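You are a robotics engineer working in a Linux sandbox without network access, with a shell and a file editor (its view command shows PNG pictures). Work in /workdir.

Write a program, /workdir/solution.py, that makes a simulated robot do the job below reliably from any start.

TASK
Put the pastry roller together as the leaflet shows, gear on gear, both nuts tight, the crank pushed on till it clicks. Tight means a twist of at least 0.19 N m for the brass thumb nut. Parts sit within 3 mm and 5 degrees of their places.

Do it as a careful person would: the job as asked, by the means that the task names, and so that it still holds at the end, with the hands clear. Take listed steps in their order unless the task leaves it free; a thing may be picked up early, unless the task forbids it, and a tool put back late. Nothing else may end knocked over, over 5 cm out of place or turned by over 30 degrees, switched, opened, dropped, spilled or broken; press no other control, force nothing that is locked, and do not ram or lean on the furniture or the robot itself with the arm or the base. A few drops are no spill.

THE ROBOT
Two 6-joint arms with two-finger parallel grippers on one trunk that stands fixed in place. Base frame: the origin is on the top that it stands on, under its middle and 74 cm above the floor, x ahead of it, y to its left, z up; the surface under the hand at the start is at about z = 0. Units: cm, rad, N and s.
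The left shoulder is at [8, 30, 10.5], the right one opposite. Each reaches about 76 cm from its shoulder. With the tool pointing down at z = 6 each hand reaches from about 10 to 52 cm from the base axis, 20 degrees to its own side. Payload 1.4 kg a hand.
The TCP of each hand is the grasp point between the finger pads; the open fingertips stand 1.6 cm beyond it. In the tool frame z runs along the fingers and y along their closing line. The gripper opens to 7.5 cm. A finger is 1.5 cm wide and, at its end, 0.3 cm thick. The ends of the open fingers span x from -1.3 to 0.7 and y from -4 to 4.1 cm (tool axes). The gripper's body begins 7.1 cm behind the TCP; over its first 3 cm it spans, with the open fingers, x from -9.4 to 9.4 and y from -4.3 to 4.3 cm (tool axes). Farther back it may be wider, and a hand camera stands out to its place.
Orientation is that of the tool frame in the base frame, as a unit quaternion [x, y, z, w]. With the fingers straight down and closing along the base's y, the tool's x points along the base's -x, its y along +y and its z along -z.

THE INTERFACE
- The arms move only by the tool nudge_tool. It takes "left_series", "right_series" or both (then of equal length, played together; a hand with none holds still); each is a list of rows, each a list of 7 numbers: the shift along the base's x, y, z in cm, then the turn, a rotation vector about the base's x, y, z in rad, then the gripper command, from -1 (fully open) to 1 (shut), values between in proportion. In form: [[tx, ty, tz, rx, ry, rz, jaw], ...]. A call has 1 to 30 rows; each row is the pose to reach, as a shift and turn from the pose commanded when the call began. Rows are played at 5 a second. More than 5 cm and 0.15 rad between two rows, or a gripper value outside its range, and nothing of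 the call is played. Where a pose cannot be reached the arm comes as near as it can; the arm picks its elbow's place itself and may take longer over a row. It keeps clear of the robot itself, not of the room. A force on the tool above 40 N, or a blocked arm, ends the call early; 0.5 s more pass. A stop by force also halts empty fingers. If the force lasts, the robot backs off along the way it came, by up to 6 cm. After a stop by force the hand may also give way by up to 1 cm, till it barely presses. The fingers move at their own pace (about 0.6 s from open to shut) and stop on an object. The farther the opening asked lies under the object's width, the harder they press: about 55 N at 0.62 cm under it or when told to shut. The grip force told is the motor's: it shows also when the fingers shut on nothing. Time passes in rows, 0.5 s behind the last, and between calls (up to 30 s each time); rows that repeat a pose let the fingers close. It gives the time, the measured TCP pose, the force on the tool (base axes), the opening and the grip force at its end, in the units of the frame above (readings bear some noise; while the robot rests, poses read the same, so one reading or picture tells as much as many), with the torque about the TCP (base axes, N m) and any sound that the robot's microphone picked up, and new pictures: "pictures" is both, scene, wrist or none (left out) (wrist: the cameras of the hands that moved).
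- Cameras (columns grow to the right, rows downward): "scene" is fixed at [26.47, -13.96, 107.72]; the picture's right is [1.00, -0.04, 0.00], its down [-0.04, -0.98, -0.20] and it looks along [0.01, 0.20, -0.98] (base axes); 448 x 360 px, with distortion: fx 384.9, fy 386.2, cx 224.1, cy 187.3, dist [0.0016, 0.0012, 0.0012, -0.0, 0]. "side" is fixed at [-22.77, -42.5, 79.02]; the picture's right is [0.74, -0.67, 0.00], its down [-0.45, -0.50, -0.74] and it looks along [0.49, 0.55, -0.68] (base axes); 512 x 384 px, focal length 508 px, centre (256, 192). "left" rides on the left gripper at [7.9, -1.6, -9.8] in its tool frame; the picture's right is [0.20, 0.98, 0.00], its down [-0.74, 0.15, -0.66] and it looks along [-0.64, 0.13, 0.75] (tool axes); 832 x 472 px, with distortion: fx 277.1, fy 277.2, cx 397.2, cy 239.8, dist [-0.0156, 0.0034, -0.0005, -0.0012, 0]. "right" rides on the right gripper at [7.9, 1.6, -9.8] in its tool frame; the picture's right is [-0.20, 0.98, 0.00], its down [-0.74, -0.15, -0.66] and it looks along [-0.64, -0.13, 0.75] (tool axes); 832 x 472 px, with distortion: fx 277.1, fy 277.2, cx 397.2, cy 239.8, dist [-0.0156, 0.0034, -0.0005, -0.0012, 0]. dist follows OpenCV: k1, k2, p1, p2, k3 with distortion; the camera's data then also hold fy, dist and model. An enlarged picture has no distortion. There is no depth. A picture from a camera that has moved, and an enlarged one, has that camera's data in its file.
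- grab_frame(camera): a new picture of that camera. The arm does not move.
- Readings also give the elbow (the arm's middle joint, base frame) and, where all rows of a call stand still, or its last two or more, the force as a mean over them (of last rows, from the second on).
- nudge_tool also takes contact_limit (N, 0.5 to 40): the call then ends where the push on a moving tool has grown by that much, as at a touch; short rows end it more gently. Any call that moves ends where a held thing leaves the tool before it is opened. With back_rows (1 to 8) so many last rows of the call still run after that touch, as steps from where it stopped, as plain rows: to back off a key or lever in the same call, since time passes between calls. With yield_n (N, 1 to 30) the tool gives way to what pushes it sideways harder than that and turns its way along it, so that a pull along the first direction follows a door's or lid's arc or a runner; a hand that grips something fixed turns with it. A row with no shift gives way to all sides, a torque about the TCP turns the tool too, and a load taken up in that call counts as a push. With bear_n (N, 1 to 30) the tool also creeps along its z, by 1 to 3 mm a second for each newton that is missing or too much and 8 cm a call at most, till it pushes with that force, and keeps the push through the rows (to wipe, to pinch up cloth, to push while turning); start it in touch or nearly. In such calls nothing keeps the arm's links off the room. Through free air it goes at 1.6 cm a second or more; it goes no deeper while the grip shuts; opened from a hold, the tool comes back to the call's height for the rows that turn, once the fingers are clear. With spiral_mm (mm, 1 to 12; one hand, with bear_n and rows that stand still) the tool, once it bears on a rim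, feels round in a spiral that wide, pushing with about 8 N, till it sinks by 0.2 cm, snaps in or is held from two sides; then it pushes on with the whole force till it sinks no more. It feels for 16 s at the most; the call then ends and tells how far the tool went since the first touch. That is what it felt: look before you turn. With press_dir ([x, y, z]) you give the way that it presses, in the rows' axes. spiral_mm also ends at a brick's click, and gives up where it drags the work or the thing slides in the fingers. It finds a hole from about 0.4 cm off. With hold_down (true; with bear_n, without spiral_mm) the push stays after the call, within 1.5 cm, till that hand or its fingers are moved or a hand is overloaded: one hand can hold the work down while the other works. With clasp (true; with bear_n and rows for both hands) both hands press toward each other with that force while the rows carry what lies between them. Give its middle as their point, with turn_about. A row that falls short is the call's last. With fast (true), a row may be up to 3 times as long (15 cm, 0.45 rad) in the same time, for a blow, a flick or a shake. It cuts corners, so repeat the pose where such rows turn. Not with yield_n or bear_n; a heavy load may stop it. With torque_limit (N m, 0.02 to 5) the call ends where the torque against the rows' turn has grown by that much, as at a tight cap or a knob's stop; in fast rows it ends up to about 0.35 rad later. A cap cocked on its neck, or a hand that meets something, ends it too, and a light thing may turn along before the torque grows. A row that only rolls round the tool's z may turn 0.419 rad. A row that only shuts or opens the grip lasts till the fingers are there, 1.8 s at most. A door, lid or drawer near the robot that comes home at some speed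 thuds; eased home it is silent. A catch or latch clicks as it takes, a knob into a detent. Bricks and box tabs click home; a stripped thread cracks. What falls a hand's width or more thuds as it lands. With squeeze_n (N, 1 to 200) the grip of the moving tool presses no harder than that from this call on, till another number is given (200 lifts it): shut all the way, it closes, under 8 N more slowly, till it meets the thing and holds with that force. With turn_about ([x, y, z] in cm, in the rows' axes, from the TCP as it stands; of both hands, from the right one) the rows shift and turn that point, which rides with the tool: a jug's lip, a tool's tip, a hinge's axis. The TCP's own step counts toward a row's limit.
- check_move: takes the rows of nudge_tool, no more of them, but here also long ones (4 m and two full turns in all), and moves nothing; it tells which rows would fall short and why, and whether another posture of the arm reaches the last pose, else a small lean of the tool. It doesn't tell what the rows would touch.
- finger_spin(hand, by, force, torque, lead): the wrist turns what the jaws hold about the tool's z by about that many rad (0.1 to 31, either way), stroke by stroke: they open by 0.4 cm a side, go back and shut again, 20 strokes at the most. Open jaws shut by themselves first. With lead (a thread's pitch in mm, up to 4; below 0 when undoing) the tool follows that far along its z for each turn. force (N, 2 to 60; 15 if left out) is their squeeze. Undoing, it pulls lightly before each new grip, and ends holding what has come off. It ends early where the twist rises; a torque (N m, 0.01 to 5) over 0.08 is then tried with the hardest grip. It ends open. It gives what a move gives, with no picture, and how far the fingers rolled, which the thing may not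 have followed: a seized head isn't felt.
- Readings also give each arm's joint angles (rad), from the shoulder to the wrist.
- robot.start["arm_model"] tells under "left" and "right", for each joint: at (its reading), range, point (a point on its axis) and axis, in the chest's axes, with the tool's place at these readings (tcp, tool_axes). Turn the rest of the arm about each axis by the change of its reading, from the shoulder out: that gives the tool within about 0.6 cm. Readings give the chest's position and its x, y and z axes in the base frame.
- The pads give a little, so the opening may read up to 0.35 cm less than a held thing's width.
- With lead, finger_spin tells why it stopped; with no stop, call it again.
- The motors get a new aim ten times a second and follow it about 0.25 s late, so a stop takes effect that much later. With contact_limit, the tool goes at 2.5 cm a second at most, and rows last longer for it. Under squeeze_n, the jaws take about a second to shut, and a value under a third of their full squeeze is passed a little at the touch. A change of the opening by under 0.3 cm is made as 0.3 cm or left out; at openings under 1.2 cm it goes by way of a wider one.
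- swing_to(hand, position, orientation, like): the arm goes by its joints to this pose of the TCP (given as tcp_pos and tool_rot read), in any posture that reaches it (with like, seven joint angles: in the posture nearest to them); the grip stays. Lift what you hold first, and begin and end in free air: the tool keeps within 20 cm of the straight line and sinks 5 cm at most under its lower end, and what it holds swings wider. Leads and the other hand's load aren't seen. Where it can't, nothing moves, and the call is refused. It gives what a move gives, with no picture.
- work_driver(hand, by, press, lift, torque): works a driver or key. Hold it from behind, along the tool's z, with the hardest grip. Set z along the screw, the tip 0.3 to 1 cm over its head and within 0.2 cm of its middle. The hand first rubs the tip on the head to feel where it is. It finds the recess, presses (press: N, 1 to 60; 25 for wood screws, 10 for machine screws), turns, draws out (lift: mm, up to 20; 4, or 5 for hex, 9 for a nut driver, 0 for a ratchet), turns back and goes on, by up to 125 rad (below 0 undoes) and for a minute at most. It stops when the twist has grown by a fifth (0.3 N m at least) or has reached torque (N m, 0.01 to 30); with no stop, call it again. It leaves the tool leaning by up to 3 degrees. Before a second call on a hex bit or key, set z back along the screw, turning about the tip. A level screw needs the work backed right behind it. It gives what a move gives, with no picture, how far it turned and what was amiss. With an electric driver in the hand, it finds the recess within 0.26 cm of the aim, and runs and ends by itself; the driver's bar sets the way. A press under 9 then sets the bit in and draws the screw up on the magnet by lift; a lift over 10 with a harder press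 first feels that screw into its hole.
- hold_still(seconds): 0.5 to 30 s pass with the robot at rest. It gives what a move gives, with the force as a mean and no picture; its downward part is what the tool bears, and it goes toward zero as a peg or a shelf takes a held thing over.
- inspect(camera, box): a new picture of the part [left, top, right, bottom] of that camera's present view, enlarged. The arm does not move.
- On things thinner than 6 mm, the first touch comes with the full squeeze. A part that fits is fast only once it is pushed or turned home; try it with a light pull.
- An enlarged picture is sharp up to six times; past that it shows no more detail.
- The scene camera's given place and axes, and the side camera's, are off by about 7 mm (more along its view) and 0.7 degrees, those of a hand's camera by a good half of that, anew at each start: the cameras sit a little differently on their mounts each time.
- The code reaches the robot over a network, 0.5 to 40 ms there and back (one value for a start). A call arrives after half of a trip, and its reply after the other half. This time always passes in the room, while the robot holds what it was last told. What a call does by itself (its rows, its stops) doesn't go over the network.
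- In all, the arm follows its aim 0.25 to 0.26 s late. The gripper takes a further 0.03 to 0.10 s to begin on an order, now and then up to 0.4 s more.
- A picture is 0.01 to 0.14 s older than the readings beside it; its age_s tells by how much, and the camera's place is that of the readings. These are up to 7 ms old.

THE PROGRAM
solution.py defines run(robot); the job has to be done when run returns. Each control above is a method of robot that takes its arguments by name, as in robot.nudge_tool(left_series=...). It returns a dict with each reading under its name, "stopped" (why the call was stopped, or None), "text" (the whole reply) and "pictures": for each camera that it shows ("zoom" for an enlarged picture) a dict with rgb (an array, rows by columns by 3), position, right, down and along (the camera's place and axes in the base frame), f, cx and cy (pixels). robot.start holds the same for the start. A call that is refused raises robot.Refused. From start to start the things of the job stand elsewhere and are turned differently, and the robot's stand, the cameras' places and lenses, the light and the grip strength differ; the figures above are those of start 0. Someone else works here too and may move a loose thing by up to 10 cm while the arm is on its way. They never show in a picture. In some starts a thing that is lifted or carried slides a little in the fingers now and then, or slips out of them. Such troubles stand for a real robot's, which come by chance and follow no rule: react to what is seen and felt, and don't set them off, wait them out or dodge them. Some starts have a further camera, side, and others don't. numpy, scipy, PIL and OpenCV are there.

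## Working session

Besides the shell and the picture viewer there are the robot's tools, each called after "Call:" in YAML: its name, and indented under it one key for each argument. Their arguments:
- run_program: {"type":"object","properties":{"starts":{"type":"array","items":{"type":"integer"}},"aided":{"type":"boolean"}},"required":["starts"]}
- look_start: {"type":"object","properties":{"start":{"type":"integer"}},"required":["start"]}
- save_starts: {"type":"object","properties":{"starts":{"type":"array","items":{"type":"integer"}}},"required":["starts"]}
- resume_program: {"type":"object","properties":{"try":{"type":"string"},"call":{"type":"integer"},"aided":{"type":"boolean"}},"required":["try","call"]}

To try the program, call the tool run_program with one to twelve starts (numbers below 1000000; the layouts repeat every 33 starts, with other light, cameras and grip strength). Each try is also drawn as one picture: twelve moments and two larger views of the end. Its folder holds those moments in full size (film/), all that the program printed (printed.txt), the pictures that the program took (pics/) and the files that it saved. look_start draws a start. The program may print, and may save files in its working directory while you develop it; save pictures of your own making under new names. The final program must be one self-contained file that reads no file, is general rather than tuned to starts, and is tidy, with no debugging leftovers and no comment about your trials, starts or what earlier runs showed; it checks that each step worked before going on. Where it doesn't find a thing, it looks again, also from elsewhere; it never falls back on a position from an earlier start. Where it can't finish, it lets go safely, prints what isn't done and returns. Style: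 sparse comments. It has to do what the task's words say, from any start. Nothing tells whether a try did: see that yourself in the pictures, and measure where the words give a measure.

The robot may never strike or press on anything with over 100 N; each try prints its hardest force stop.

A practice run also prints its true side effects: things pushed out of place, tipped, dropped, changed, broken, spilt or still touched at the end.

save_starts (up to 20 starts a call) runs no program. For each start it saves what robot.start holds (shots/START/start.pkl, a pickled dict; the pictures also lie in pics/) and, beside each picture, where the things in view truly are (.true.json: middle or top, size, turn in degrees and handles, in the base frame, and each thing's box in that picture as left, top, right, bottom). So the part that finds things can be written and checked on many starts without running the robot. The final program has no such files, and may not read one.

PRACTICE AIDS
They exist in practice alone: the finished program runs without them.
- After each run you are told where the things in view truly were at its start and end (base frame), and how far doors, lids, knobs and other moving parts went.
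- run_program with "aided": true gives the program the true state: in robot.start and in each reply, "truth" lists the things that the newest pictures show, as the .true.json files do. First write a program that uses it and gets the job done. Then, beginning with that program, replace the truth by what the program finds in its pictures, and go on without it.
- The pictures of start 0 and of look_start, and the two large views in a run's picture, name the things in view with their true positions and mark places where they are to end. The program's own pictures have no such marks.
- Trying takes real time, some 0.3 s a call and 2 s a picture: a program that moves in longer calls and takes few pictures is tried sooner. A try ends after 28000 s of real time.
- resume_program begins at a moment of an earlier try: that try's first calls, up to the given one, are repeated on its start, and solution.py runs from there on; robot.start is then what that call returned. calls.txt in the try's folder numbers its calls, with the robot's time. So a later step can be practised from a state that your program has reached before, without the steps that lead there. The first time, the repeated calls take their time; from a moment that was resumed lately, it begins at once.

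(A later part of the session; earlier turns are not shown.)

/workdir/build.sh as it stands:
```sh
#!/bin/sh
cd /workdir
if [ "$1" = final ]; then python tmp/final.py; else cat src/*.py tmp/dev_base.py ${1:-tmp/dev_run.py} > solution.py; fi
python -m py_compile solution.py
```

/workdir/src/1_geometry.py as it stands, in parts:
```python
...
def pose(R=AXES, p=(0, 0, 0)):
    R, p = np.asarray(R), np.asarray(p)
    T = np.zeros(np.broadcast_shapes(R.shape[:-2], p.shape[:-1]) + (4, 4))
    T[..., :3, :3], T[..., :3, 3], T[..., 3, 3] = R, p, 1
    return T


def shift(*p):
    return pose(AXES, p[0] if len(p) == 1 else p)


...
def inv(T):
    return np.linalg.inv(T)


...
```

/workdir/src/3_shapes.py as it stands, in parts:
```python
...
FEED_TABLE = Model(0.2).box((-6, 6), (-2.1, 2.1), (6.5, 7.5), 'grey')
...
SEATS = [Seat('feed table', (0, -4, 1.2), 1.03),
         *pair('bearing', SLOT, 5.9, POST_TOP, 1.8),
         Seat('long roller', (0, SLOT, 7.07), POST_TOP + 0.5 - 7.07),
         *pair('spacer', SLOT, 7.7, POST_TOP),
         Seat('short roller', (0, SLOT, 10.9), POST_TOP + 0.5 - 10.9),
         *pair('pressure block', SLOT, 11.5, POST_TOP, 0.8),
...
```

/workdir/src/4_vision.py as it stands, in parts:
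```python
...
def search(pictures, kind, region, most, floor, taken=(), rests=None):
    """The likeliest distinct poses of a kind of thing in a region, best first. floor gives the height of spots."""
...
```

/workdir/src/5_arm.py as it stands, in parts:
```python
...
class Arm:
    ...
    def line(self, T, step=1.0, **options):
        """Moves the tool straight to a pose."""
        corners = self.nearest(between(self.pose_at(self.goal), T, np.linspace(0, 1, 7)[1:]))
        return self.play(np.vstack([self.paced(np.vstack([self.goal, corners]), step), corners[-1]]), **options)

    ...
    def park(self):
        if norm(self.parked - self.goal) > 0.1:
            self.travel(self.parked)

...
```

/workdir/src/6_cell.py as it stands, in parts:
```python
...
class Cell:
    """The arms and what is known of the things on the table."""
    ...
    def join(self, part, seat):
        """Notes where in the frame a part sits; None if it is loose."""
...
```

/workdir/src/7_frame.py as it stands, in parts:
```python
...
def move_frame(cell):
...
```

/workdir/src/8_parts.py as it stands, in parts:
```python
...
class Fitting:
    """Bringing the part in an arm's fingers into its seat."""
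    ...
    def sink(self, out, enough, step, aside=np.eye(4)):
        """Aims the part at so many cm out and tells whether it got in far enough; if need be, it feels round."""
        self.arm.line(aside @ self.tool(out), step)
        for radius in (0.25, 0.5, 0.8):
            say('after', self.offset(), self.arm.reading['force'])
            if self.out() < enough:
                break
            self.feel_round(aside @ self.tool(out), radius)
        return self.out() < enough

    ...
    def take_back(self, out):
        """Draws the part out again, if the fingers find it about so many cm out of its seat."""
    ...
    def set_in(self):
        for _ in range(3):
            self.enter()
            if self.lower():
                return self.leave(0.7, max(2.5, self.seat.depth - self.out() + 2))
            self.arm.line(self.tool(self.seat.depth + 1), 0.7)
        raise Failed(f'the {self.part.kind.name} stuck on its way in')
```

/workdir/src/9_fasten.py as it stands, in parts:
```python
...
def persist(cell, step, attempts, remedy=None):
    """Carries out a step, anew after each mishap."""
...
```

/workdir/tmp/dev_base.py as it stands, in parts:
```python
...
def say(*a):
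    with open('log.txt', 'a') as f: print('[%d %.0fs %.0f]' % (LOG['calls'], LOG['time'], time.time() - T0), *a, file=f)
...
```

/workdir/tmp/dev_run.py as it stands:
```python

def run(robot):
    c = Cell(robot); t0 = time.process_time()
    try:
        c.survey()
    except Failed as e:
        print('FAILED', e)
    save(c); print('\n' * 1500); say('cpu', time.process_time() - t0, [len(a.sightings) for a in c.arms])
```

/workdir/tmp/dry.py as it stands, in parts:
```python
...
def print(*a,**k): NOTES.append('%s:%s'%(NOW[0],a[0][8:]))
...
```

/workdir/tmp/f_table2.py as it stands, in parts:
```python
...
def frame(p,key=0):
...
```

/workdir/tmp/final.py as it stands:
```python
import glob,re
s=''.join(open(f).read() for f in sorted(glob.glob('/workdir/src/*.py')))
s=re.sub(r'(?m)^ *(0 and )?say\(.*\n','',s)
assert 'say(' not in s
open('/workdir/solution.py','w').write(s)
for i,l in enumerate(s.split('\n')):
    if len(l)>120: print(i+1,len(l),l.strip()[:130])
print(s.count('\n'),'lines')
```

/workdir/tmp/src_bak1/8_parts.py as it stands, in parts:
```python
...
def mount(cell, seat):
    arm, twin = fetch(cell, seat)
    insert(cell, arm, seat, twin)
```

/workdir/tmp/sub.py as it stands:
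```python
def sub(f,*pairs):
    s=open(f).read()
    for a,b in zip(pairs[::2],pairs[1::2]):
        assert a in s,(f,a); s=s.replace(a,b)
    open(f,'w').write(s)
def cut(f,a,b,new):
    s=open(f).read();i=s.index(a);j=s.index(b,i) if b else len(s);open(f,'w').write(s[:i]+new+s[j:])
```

View /workdir/tmp/a.png

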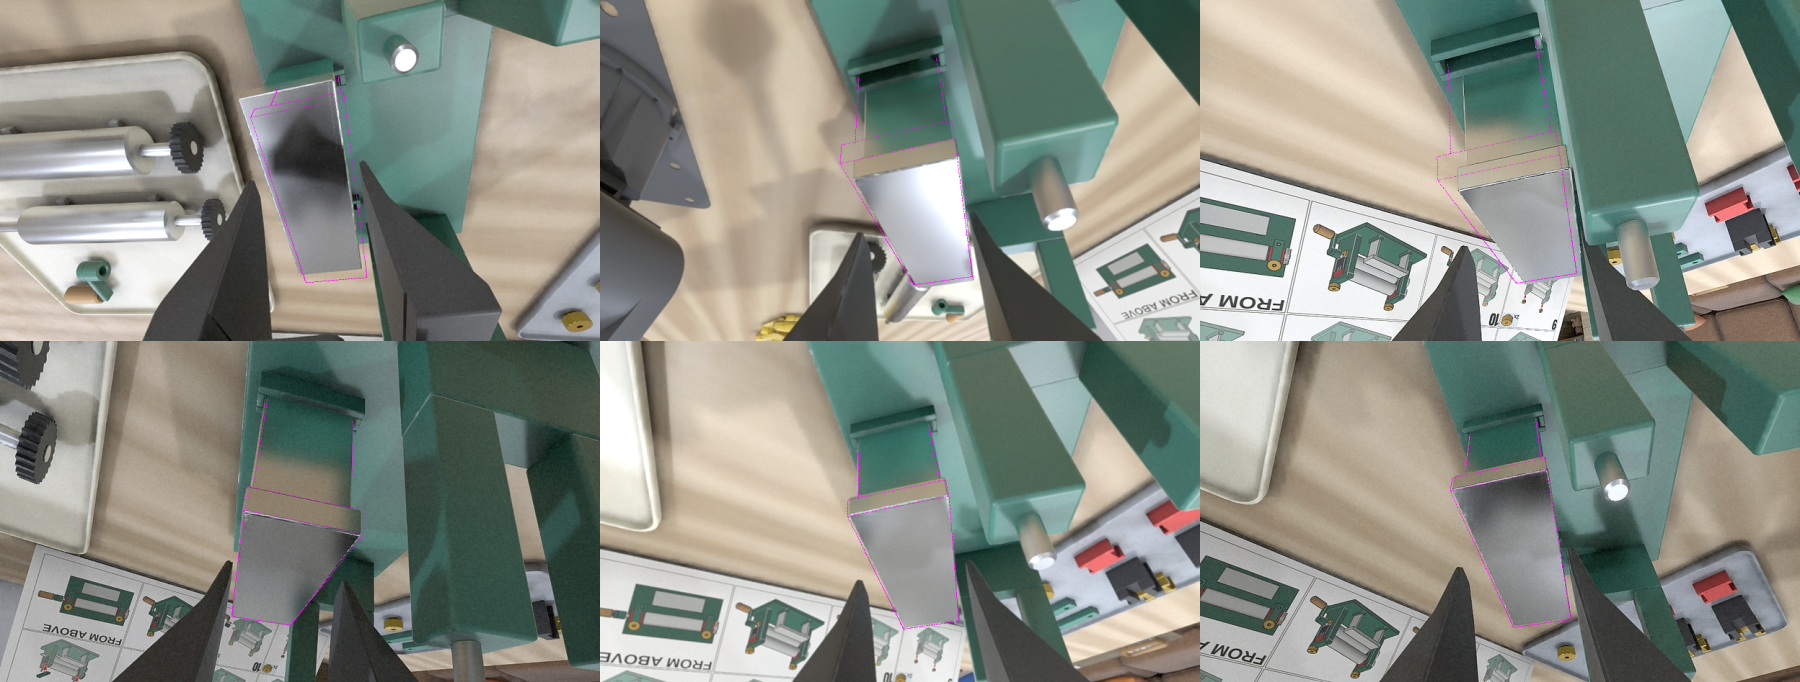

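```bash
cd /workdir/tmp && cat > ed.py <<'EOF'
from sub import *
f='../src/8_parts.py'
sub(f,"""        for radius in (0.25, 0.5, 0.8):
""","""        narrow = self.part.model is FEED_TABLE  # in a wider circle its legs can sink beside their sockets
        for radius in [0.25] if narrow else [0.25, 0.5, 0.8]:
""")
EOF
python ed.py; cat > x23.py <<'EOF'

OFF, LAST = [np.zeros(3)], [None]
_tool, _check = Fitting.tool, Fitting.check
def tool(self, out): return self.place @ shift(OFF[0]) @ inv(self.place) @ _tool(self, out)
def check(self, allowed):
    OFF[0] = np.zeros(3); LAST[0] = self; _check(self, allowed)
Fitting.tool, Fitting.check = tool, check
def run(robot):
    cell = Cell(robot)
    persist(cell, cell.survey, 4)
    persist(cell, lambda: move_frame(cell), 4, recover)
    OFF[0] = np.array([1.0 if cell.frame.pose[0, 3] > 27 else -1.0, 0.2, 0])
    mount(cell, SEATS[0])
    for _ in range(4):
        say('CYCLE'); f = LAST[0]; f.take_back(0)
        f.arm.line(shift(0, 0, 6) @ f.arm.tool)
        f = Fitting(cell, f.arm, f.seat, f.twin); f.set_in(); f.check(0.3)
    for a in cell.arms: a.park()
EOF
cd ..; ./build.sh tmp/x23.py
```

```text
(no output)
```

Call:
run_program:
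  starts: [356,171,137,110]
  aided: false

```text
start 356: the program ran to its end; ended at 649 s after 224 calls; force stops 0; side effects: none; picture: runs/050_start356/film.png
truly, at the start (base frame, cm): dough roller frame middle [30.9, 10.8, 7.8], turned 67.0 degrees; brass bearing middle [24.0, 43.4, 1.3], turned -90.0 degrees; brass bearing middle [30.8, 43.4, 1.3], turned -90.0 degrees; spacer block middle [24.0, 37.0, 2.3], turned -90.0 degrees; spacer block middle [30.8, 37.0, 2.3], turned -90.0 degrees; pressure block middle [24.0, 30.6, 1.1], turned -90.0 degrees; pressure block middle [30.8, 30.6, 1.1], turned -90.0 degrees; long-axle roller middle [29.9, -19.4, 2.3], turned 169.0 degrees; short-axle roller middle [23.3, -17.0, 2.3], turned 170.0 degrees; feed table middle [44.8, -11.6, 4.0], turned -89.0 degrees; cheek cap middle [41.5, 43.6, 1.0], turned -90.0 degrees; cheek cap middle [41.5, 37.8, 1.0], turned -90.0 degrees; crank middle [38.1, -28.5, 1.5], turned -10.0 degrees; brass thumb nut middle [38.0, 31.0, 1.2], turned -90.0 degrees; brass thumb nut middle [44.5, 31.0, 1.2], turned -90.0 degrees; grey tray middle [34.5, 37.0, 0.6], turned -90.0 degrees
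truly, at the end (base frame, cm): dough roller frame middle [30.9, 10.8, 7.8], turned 67.0 degrees; brass bearing middle [24.0, 43.4, 1.3], turned -90.0 degrees; brass bearing middle [30.8, 43.4, 1.3], turned -90.0 degrees; spacer block middle [24.0, 37.0, 2.3], turned -90.0 degrees; spacer block middle [30.8, 37.0, 2.3], turned -90.0 degrees; pressure block middle [24.0, 30.6, 1.1], turned -90.0 degrees; pressure block middle [30.8, 30.6, 1.1], turned -90.0 degrees; long-axle roller middle [29.9, -19.4, 2.3], turned 170.0 degrees; short-axle roller middle [23.3, -17.0, 2.3], turned 170.0 degrees; feed table middle [34.6, 9.3, 5.3], turned 67.0 degrees; cheek cap middle [41.5, 43.6, 1.0], turned -90.0 degrees; cheek cap middle [41.5, 37.8, 1.0], turned -90.0 degrees; crank middle [38.1, -28.5, 1.5], turned -10.0 degrees; brass thumb nut middle [38.0, 31.0, 1.2], turned -90.0 degrees; brass thumb nut middle [44.5, 31.0, 1.2], turned -90.0 degrees; yellow t-shirt middle [21.2, -50.0, 2.2], its own corners (two of the hem, then the upper outer ends) [[16.1, -52.3, 0.3], [21.6, -49.4, 0.2], [24.4, -56.2, 0.1], [16.8, -38.5, 0.2]], the middle of its top edge [25.7, -46.5, 0.2], 22% lying open
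Mishap: the feed table is not in its place.

start 171: the program ran to its end; ended at 847 s after 310 calls; force stops 0; side effects: none; picture: runs/050_start171/film.png
truly, at the start (base frame, cm): dough roller frame middle [35.9, 18.8, 7.8], turned 19.0 degrees; brass bearing middle [24.0, 53.4, 1.3], turned -90.0 degrees; brass bearing middle [30.8, 53.4, 1.3], turned -90.0 degrees; spacer block middle [24.0, 47.0, 2.3], turned -90.0 degrees; spacer block middle [30.8, 47.0, 2.3], turned -90.0 degrees; pressure block middle [24.0, 40.6, 1.1], turned -90.0 degrees; pressure block middle [30.8, 40.6, 1.1], turned -90.0 degrees; long-axle roller middle [30.9, -11.9, 2.3], turned -176.0 degrees; short-axle roller middle [23.8, -11.2, 2.3], turned -175.0 degrees; feed table middle [42.4, -3.3, 4.2], turned -104.0 degrees; cheek cap middle [41.5, 53.6, 1.0], turned -90.0 degrees; cheek cap middle [41.5, 47.8, 1.0], turned -90.0 degrees; crank middle [41.1, -18.6, 1.5], turned 4.0 degrees; brass thumb nut middle [38.0, 41.0, 1.2], turned -90.0 degrees; brass thumb nut middle [44.5, 41.0, 1.2], turned -90.0 degrees; cream tray middle [32.9, -11.7, 0.6], turned -86.0 degrees
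truly, at the end (base frame, cm): dough roller frame middle [32.0, 18.0, 7.8], turned 62.0 degrees; brass bearing middle [24.0, 53.4, 1.3], turned -90.0 degrees; brass bearing middle [30.8, 53.4, 1.3], turned -90.0 degrees; spacer block middle [24.0, 47.0, 2.3], turned -90.0 degrees; spacer block middle [30.8, 47.0, 2.3], turned -90.0 degrees; pressure block middle [24.0, 40.6, 1.1], turned -90.0 degrees; pressure block middle [30.8, 40.6, 1.1], turned -90.0 degrees; long-axle roller middle [30.9, -11.9, 2.3], turned -175.0 degrees; short-axle roller middle [23.8, -11.2, 2.3], turned -176.0 degrees; feed table middle [35.5, 16.0, 5.3], turned 62.0 degrees; cheek cap middle [41.5, 53.6, 1.0], turned -90.0 degrees; cheek cap middle [41.5, 47.8, 1.0], turned -90.0 degrees; crank middle [41.1, -18.6, 1.5], turned 4.0 degrees; brass thumb nut middle [38.0, 41.0, 1.2], turned -90.0 degrees; brass thumb nut middle [44.5, 41.0, 1.2], turned -90.0 degrees; yellow t-shirt middle [21.2, -40.0, 2.2], its own corners (two of the hem, then the upper outer ends) [[16.1, -42.3, 0.3], [21.6, -39.4, 0.2], [24.4, -46.2, 0.1], [16.8, -28.5, 0.2]], the middle of its top edge [25.7, -36.5, 0.2], 22% lying open
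Mishap: the feed table is not in its place.

start 137: the program ran to its end; ended at 692 s after 243 calls; force stops 0; side effects: none; picture: runs/050_start137/film.png
truly, at the start (base frame, cm): dough roller frame middle [27.8, -20.5, 7.8], turned -38.0 degrees; brass bearing middle [23.8, 14.4, 1.3], turned -92.0 degrees; brass bearing middle [30.6, 14.1, 1.3], turned -92.0 degrees; spacer block middle [23.5, 8.0, 2.3], turned -92.0 degrees; spacer block middle [30.3, 7.7, 2.3], turned -92.0 degrees; pressure block middle [23.2, 1.6, 1.1], turned -92.0 degrees; pressure block middle [30.0, 1.4, 1.1], turned -92.0 degrees; long-axle roller middle [31.4, -52.0, 2.3], turned -176.0 degrees; short-axle roller middle [24.3, -51.3, 2.3], turned -177.0 degrees; feed table middle [41.5, -45.9, 4.2], turned -86.0 degrees; cheek cap middle [41.3, 13.9, 1.0], turned -92.0 degrees; cheek cap middle [41.0, 8.1, 1.0], turned -92.0 degrees; crank middle [41.6, -58.9, 1.5], turned 4.0 degrees; brass thumb nut middle [37.2, 1.4, 1.2], turned -92.0 degrees; brass thumb nut middle [43.7, 1.2, 1.2], turned -92.0 degrees; roller leaflet middle [60.2, -19.4, 13.3], turned -90.0 degrees
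truly, at the end (base frame, cm): dough roller frame middle [26.6, -23.7, 7.8], turned -56.0 degrees; brass bearing middle [23.8, 14.4, 1.3], turned -92.0 degrees; brass bearing middle [30.6, 14.1, 1.3], turned -92.0 degrees; spacer block middle [23.5, 8.0, 2.3], turned -92.0 degrees; spacer block middle [30.3, 7.7, 2.3], turned -92.0 degrees; pressure block middle [23.2, 1.6, 1.1], turned -92.0 degrees; pressure block middle [30.0, 1.4, 1.1], turned -92.0 degrees; long-axle roller middle [31.4, -52.0, 2.3], turned -176.0 degrees; short-axle roller middle [24.3, -51.3, 2.3], turned -176.0 degrees; feed table middle [23.2, -26.0, 5.3], turned -56.0 degrees; cheek cap middle [41.3, 13.9, 1.0], turned -92.0 degrees; cheek cap middle [41.0, 8.1, 1.0], turned -92.0 degrees; crank middle [41.6, -58.9, 1.5], turned 4.0 degrees; brass thumb nut middle [37.2, 1.4, 1.2], turned -92.0 degrees; brass thumb nut middle [43.7, 1.2, 1.2], turned -92.0 degrees; cream tray middle [33.4, -51.9, 0.6], turned -86.0 degrees
Mishap: the feed table is not in its place.

start 110: the program crashed; ended at 743 s after 282 calls; force stops 0; side effects: none; picture: runs/050_start110/film.png
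truly, at the start (base frame, cm): dough roller frame middle [34.9, 9.3, 7.8], turned -59.0 degrees; brass bearing middle [23.3, 43.1, 1.3], turned -91.0 degrees; brass bearing middle [30.1, 42.9, 1.3], turned -91.0 degrees; spacer block middle [23.1, 36.7, 2.3], turned -91.0 degrees; spacer block middle [29.9, 36.5, 2.3], turned -91.0 degrees; pressure block middle [23.0, 30.3, 1.1], turned -91.0 degrees; pressure block middle [29.8, 30.1, 1.1], turned -91.0 degrees; long-axle roller middle [29.4, -20.6, 2.3], turned -177.0 degrees; short-axle roller middle [22.4, -20.0, 2.3], turned -174.0 degrees; feed table middle [42.1, -14.3, 4.2], turned 101.0 degrees; cheek cap middle [40.8, 42.8, 1.0], turned -91.0 degrees; cheek cap middle [40.7, 37.0, 1.0], turned -91.0 degrees; crank middle [39.7, -27.3, 1.5], turned 5.0 degrees; brass thumb nut middle [37.0, 30.3, 1.2], turned -91.0 degrees; brass thumb nut middle [43.5, 30.2, 1.2], turned -91.0 degrees; grey tray middle [33.6, 36.4, 0.6], turned -91.0 degrees
truly, at the end (base frame, cm): dough roller frame middle [19.3, 4.4, 7.8], turned 8.0 degrees; brass bearing middle [23.3, 43.1, 1.3], turned -91.0 degrees; brass bearing middle [30.1, 42.9, 1.3], turned -91.0 degrees; spacer block middle [23.1, 36.7, 2.3], turned -91.0 degrees; spacer block middle [29.9, 36.5, 2.3], turned -91.0 degrees; pressure block middle [23.0, 30.3, 1.1], turned -91.0 degrees; pressure block middle [29.8, 30.1, 1.1], turned -91.0 degrees; long-axle roller middle [29.4, -20.6, 2.3], turned -175.0 degrees; short-axle roller middle [22.4, -20.0, 2.3], turned -175.0 degrees; feed table middle [19.9, 0.4, 5.3], turned -172.0 degrees; cheek cap middle [40.8, 42.8, 1.0], turned -91.0 degrees; cheek cap middle [40.7, 37.0, 1.0], turned -91.0 degrees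; crank middle [39.7, -27.3, 1.5], turned 5.0 degrees; brass thumb nut middle [37.0, 30.3, 1.2], turned -91.0 degrees; brass thumb nut middle [43.5, 30.2, 1.2], turned -91.0 degrees; cream tray middle [31.4, -20.5, 0.6], turned -85.0 degrees
Mishap: the feed table is not in its place.
Traceback (most recent call last):
  File "solution.py", line 2338, in run
    say('CYCLE'); f = LAST[0]; f.take_back(0)
                               ~~~~~~~~~~~^^^
  File "solution.py", line 2067, in take_back
    arm.line(above, 0.7)
    ~~~~~~~~^^^^^^^^^^^^
  File "solution.py", line 1086, in line
    return self.play(np.vstack([self.paced(np.vstack([self.goal, corners]), step), corners[-1]]), **options)
           ~~~~~~~~~^^^^^^^^^^^^^^^^^^^^^^^^^^^^^^^^^^^^^^^^^^^^^^^^^^^^^^^^^^^^^^^^^^^^^^^^^^^^^^^^^^^^^^^^
  File "solution.py", line 1056, in play
    raise Failed(f'the {self.release().kind.name} slipped from the fingers')
<run_path>.Failed: the feed table slipped from the fingers
```

```bash
cd /workdir; for s in 356 171 137 110; do echo == $s; grep -E "CYCLE|before|after|gauge|astray|PRINT" runs/050_start$s/log.txt | python -c "
import sys,re
o=''
for l in sys.stdin:
    l=l.split('] ',1)[1]
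    if l.startswith(('before','after')): v=re.search(r'\[(.*?)\]',l)[1].split(); o+=' %s(%s)'%(l[0],','.join(v) if l[0]=='a' else v[2])
    elif l.startswith('gauge'): o+=' g'+l.split()[3]
    elif l.startswith('astray'): o+='/'+l.split()[1]
    else: o+='\n'+l.strip()[:40]
print(o)"; done
```

```text
== 356
 b(1.35) a(1.03,0.17,0.23) a(1.07,0.22,0.02) g0.41/0.47 g0.38/0.57 g0.4/0.61 g0.27/0.57 g0.52/0.65 g0.31/0.47
PRINT Mishap: the feed table is not in i b(1.42) a(-0.01,-0.11,0.32) a(0.03,-0.12,-0.07) g0.56/0.56
CYCLE b(1.3) a(-0.,-0.08,0.32) a(-0.05,-0.06,-0.12) g0.6/0.6
CYCLE b(1.25) a(-0.03,-0.07,0.22) a(-0.04,-0.06,-0.11) g0.56/0.56
CYCLE b(1.21) a(-0.16,-0.2,0.96) a(-0.15,-0.01,0.03) g0.64/0.64
CYCLE b(1.43) a(-0.05,0.04,0.26) a(-0.08,0.03,0.01) g0.59/0.53
== 171
 b(1.5) a(0.95,0.18,0.17) a(1.09,0.21,-0.05) g0.31/0.56 g0.41/0.56 g0.35/0.57 g0.35/0.61 g0.47/0.68 g0.4/0.48
PRINT Mishap: the feed table is not in i b(1.24) a(-0.03,0.05,0.26) a(-0.02,0.02,0.01) g0.56/0.57
CYCLE b(1.26) a(-0.02,0.02,0.27) a(0.01,0.04,-0.01) g0.61/0.61
CYCLE b(1.21) a(-0.01,-0.2,0.95) b(1.39) a(-0.07,-0.,0.18) a(-0.01,0.02,0.01) g0.61/0.61
CYCLE b(1.31) a(-0.06,-0.01,0.28) a(-0.07,-0.01,-0.) g0.61/0.61
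CYCLE b(1.25) a(0.04,-0.16,0.92) b(1.24) a(0.01,0.04,0.32) a(0.01,0.04,0.31) b(1.36) a(-0.,-0.06,0.15) a(-0.05,-0.07,0.01) g0.64/0.53
== 137
 b(1.27) a(-1.,0.16,0.22) a(-1.06,0.17,0.04) g0.39/0.49 g0.43/0.58 g0.37/0.58 g0.62/0.86 g0.25/0.48 g0.44/0.65
PRINT Mishap: the feed table is not in i b(1.38) a(0.01,0.08,0.24) a(0.02,0.1,-0.02) g0.51/0.51
CYCLE b(1.32) a(0.01,0.01,0.19) a(0.04,0.04,-0.01) g0.51/0.52
CYCLE b(1.34) a(-0.02,0.05,0.18) a(-0.03,0.07,-0.01) g0.52/0.52
CYCLE b(1.4) a(0.06,-0.02,0.16) a(0.,0.06,-0.03) g0.53/0.52
CYCLE b(1.4) a(-0.02,0.1,0.07) a(0.03,0.15,0.01) g0.52/0.52
== 110
 b(1.18) a(-1.03,0.3,0.22) a(-1.04,0.31,-0.05) g0.39/0.42 g0.44/0.65 g0.37/0.62 g0.38/0.55 g0.3/0.56 g0.44/0.62
PRINT Mishap: the feed table is not in i b(1.27) a(-0.01,0.04,0.3) a(-0.09,0.12,-0.06) g0.69/0.69
CYCLE b(1.26) a(0.02,0.03,0.09) a(0.04,0.04,-0.03) g0.68/0.68
CYCLE b(1.29) a(-0.04,0.14,0.29) a(-0.04,0.15,-0.02) g0.67/0.67
CYCLE
```

```bash
cd /workdir && ./build.sh final && awk 'length>120' solution.py | wc -l && grep -c "say(" solution.py; cp solution.py tmp/final_candidate_4.py; cp -r src tmp/src_bak15
```

```text
2233 lines
0
0
```

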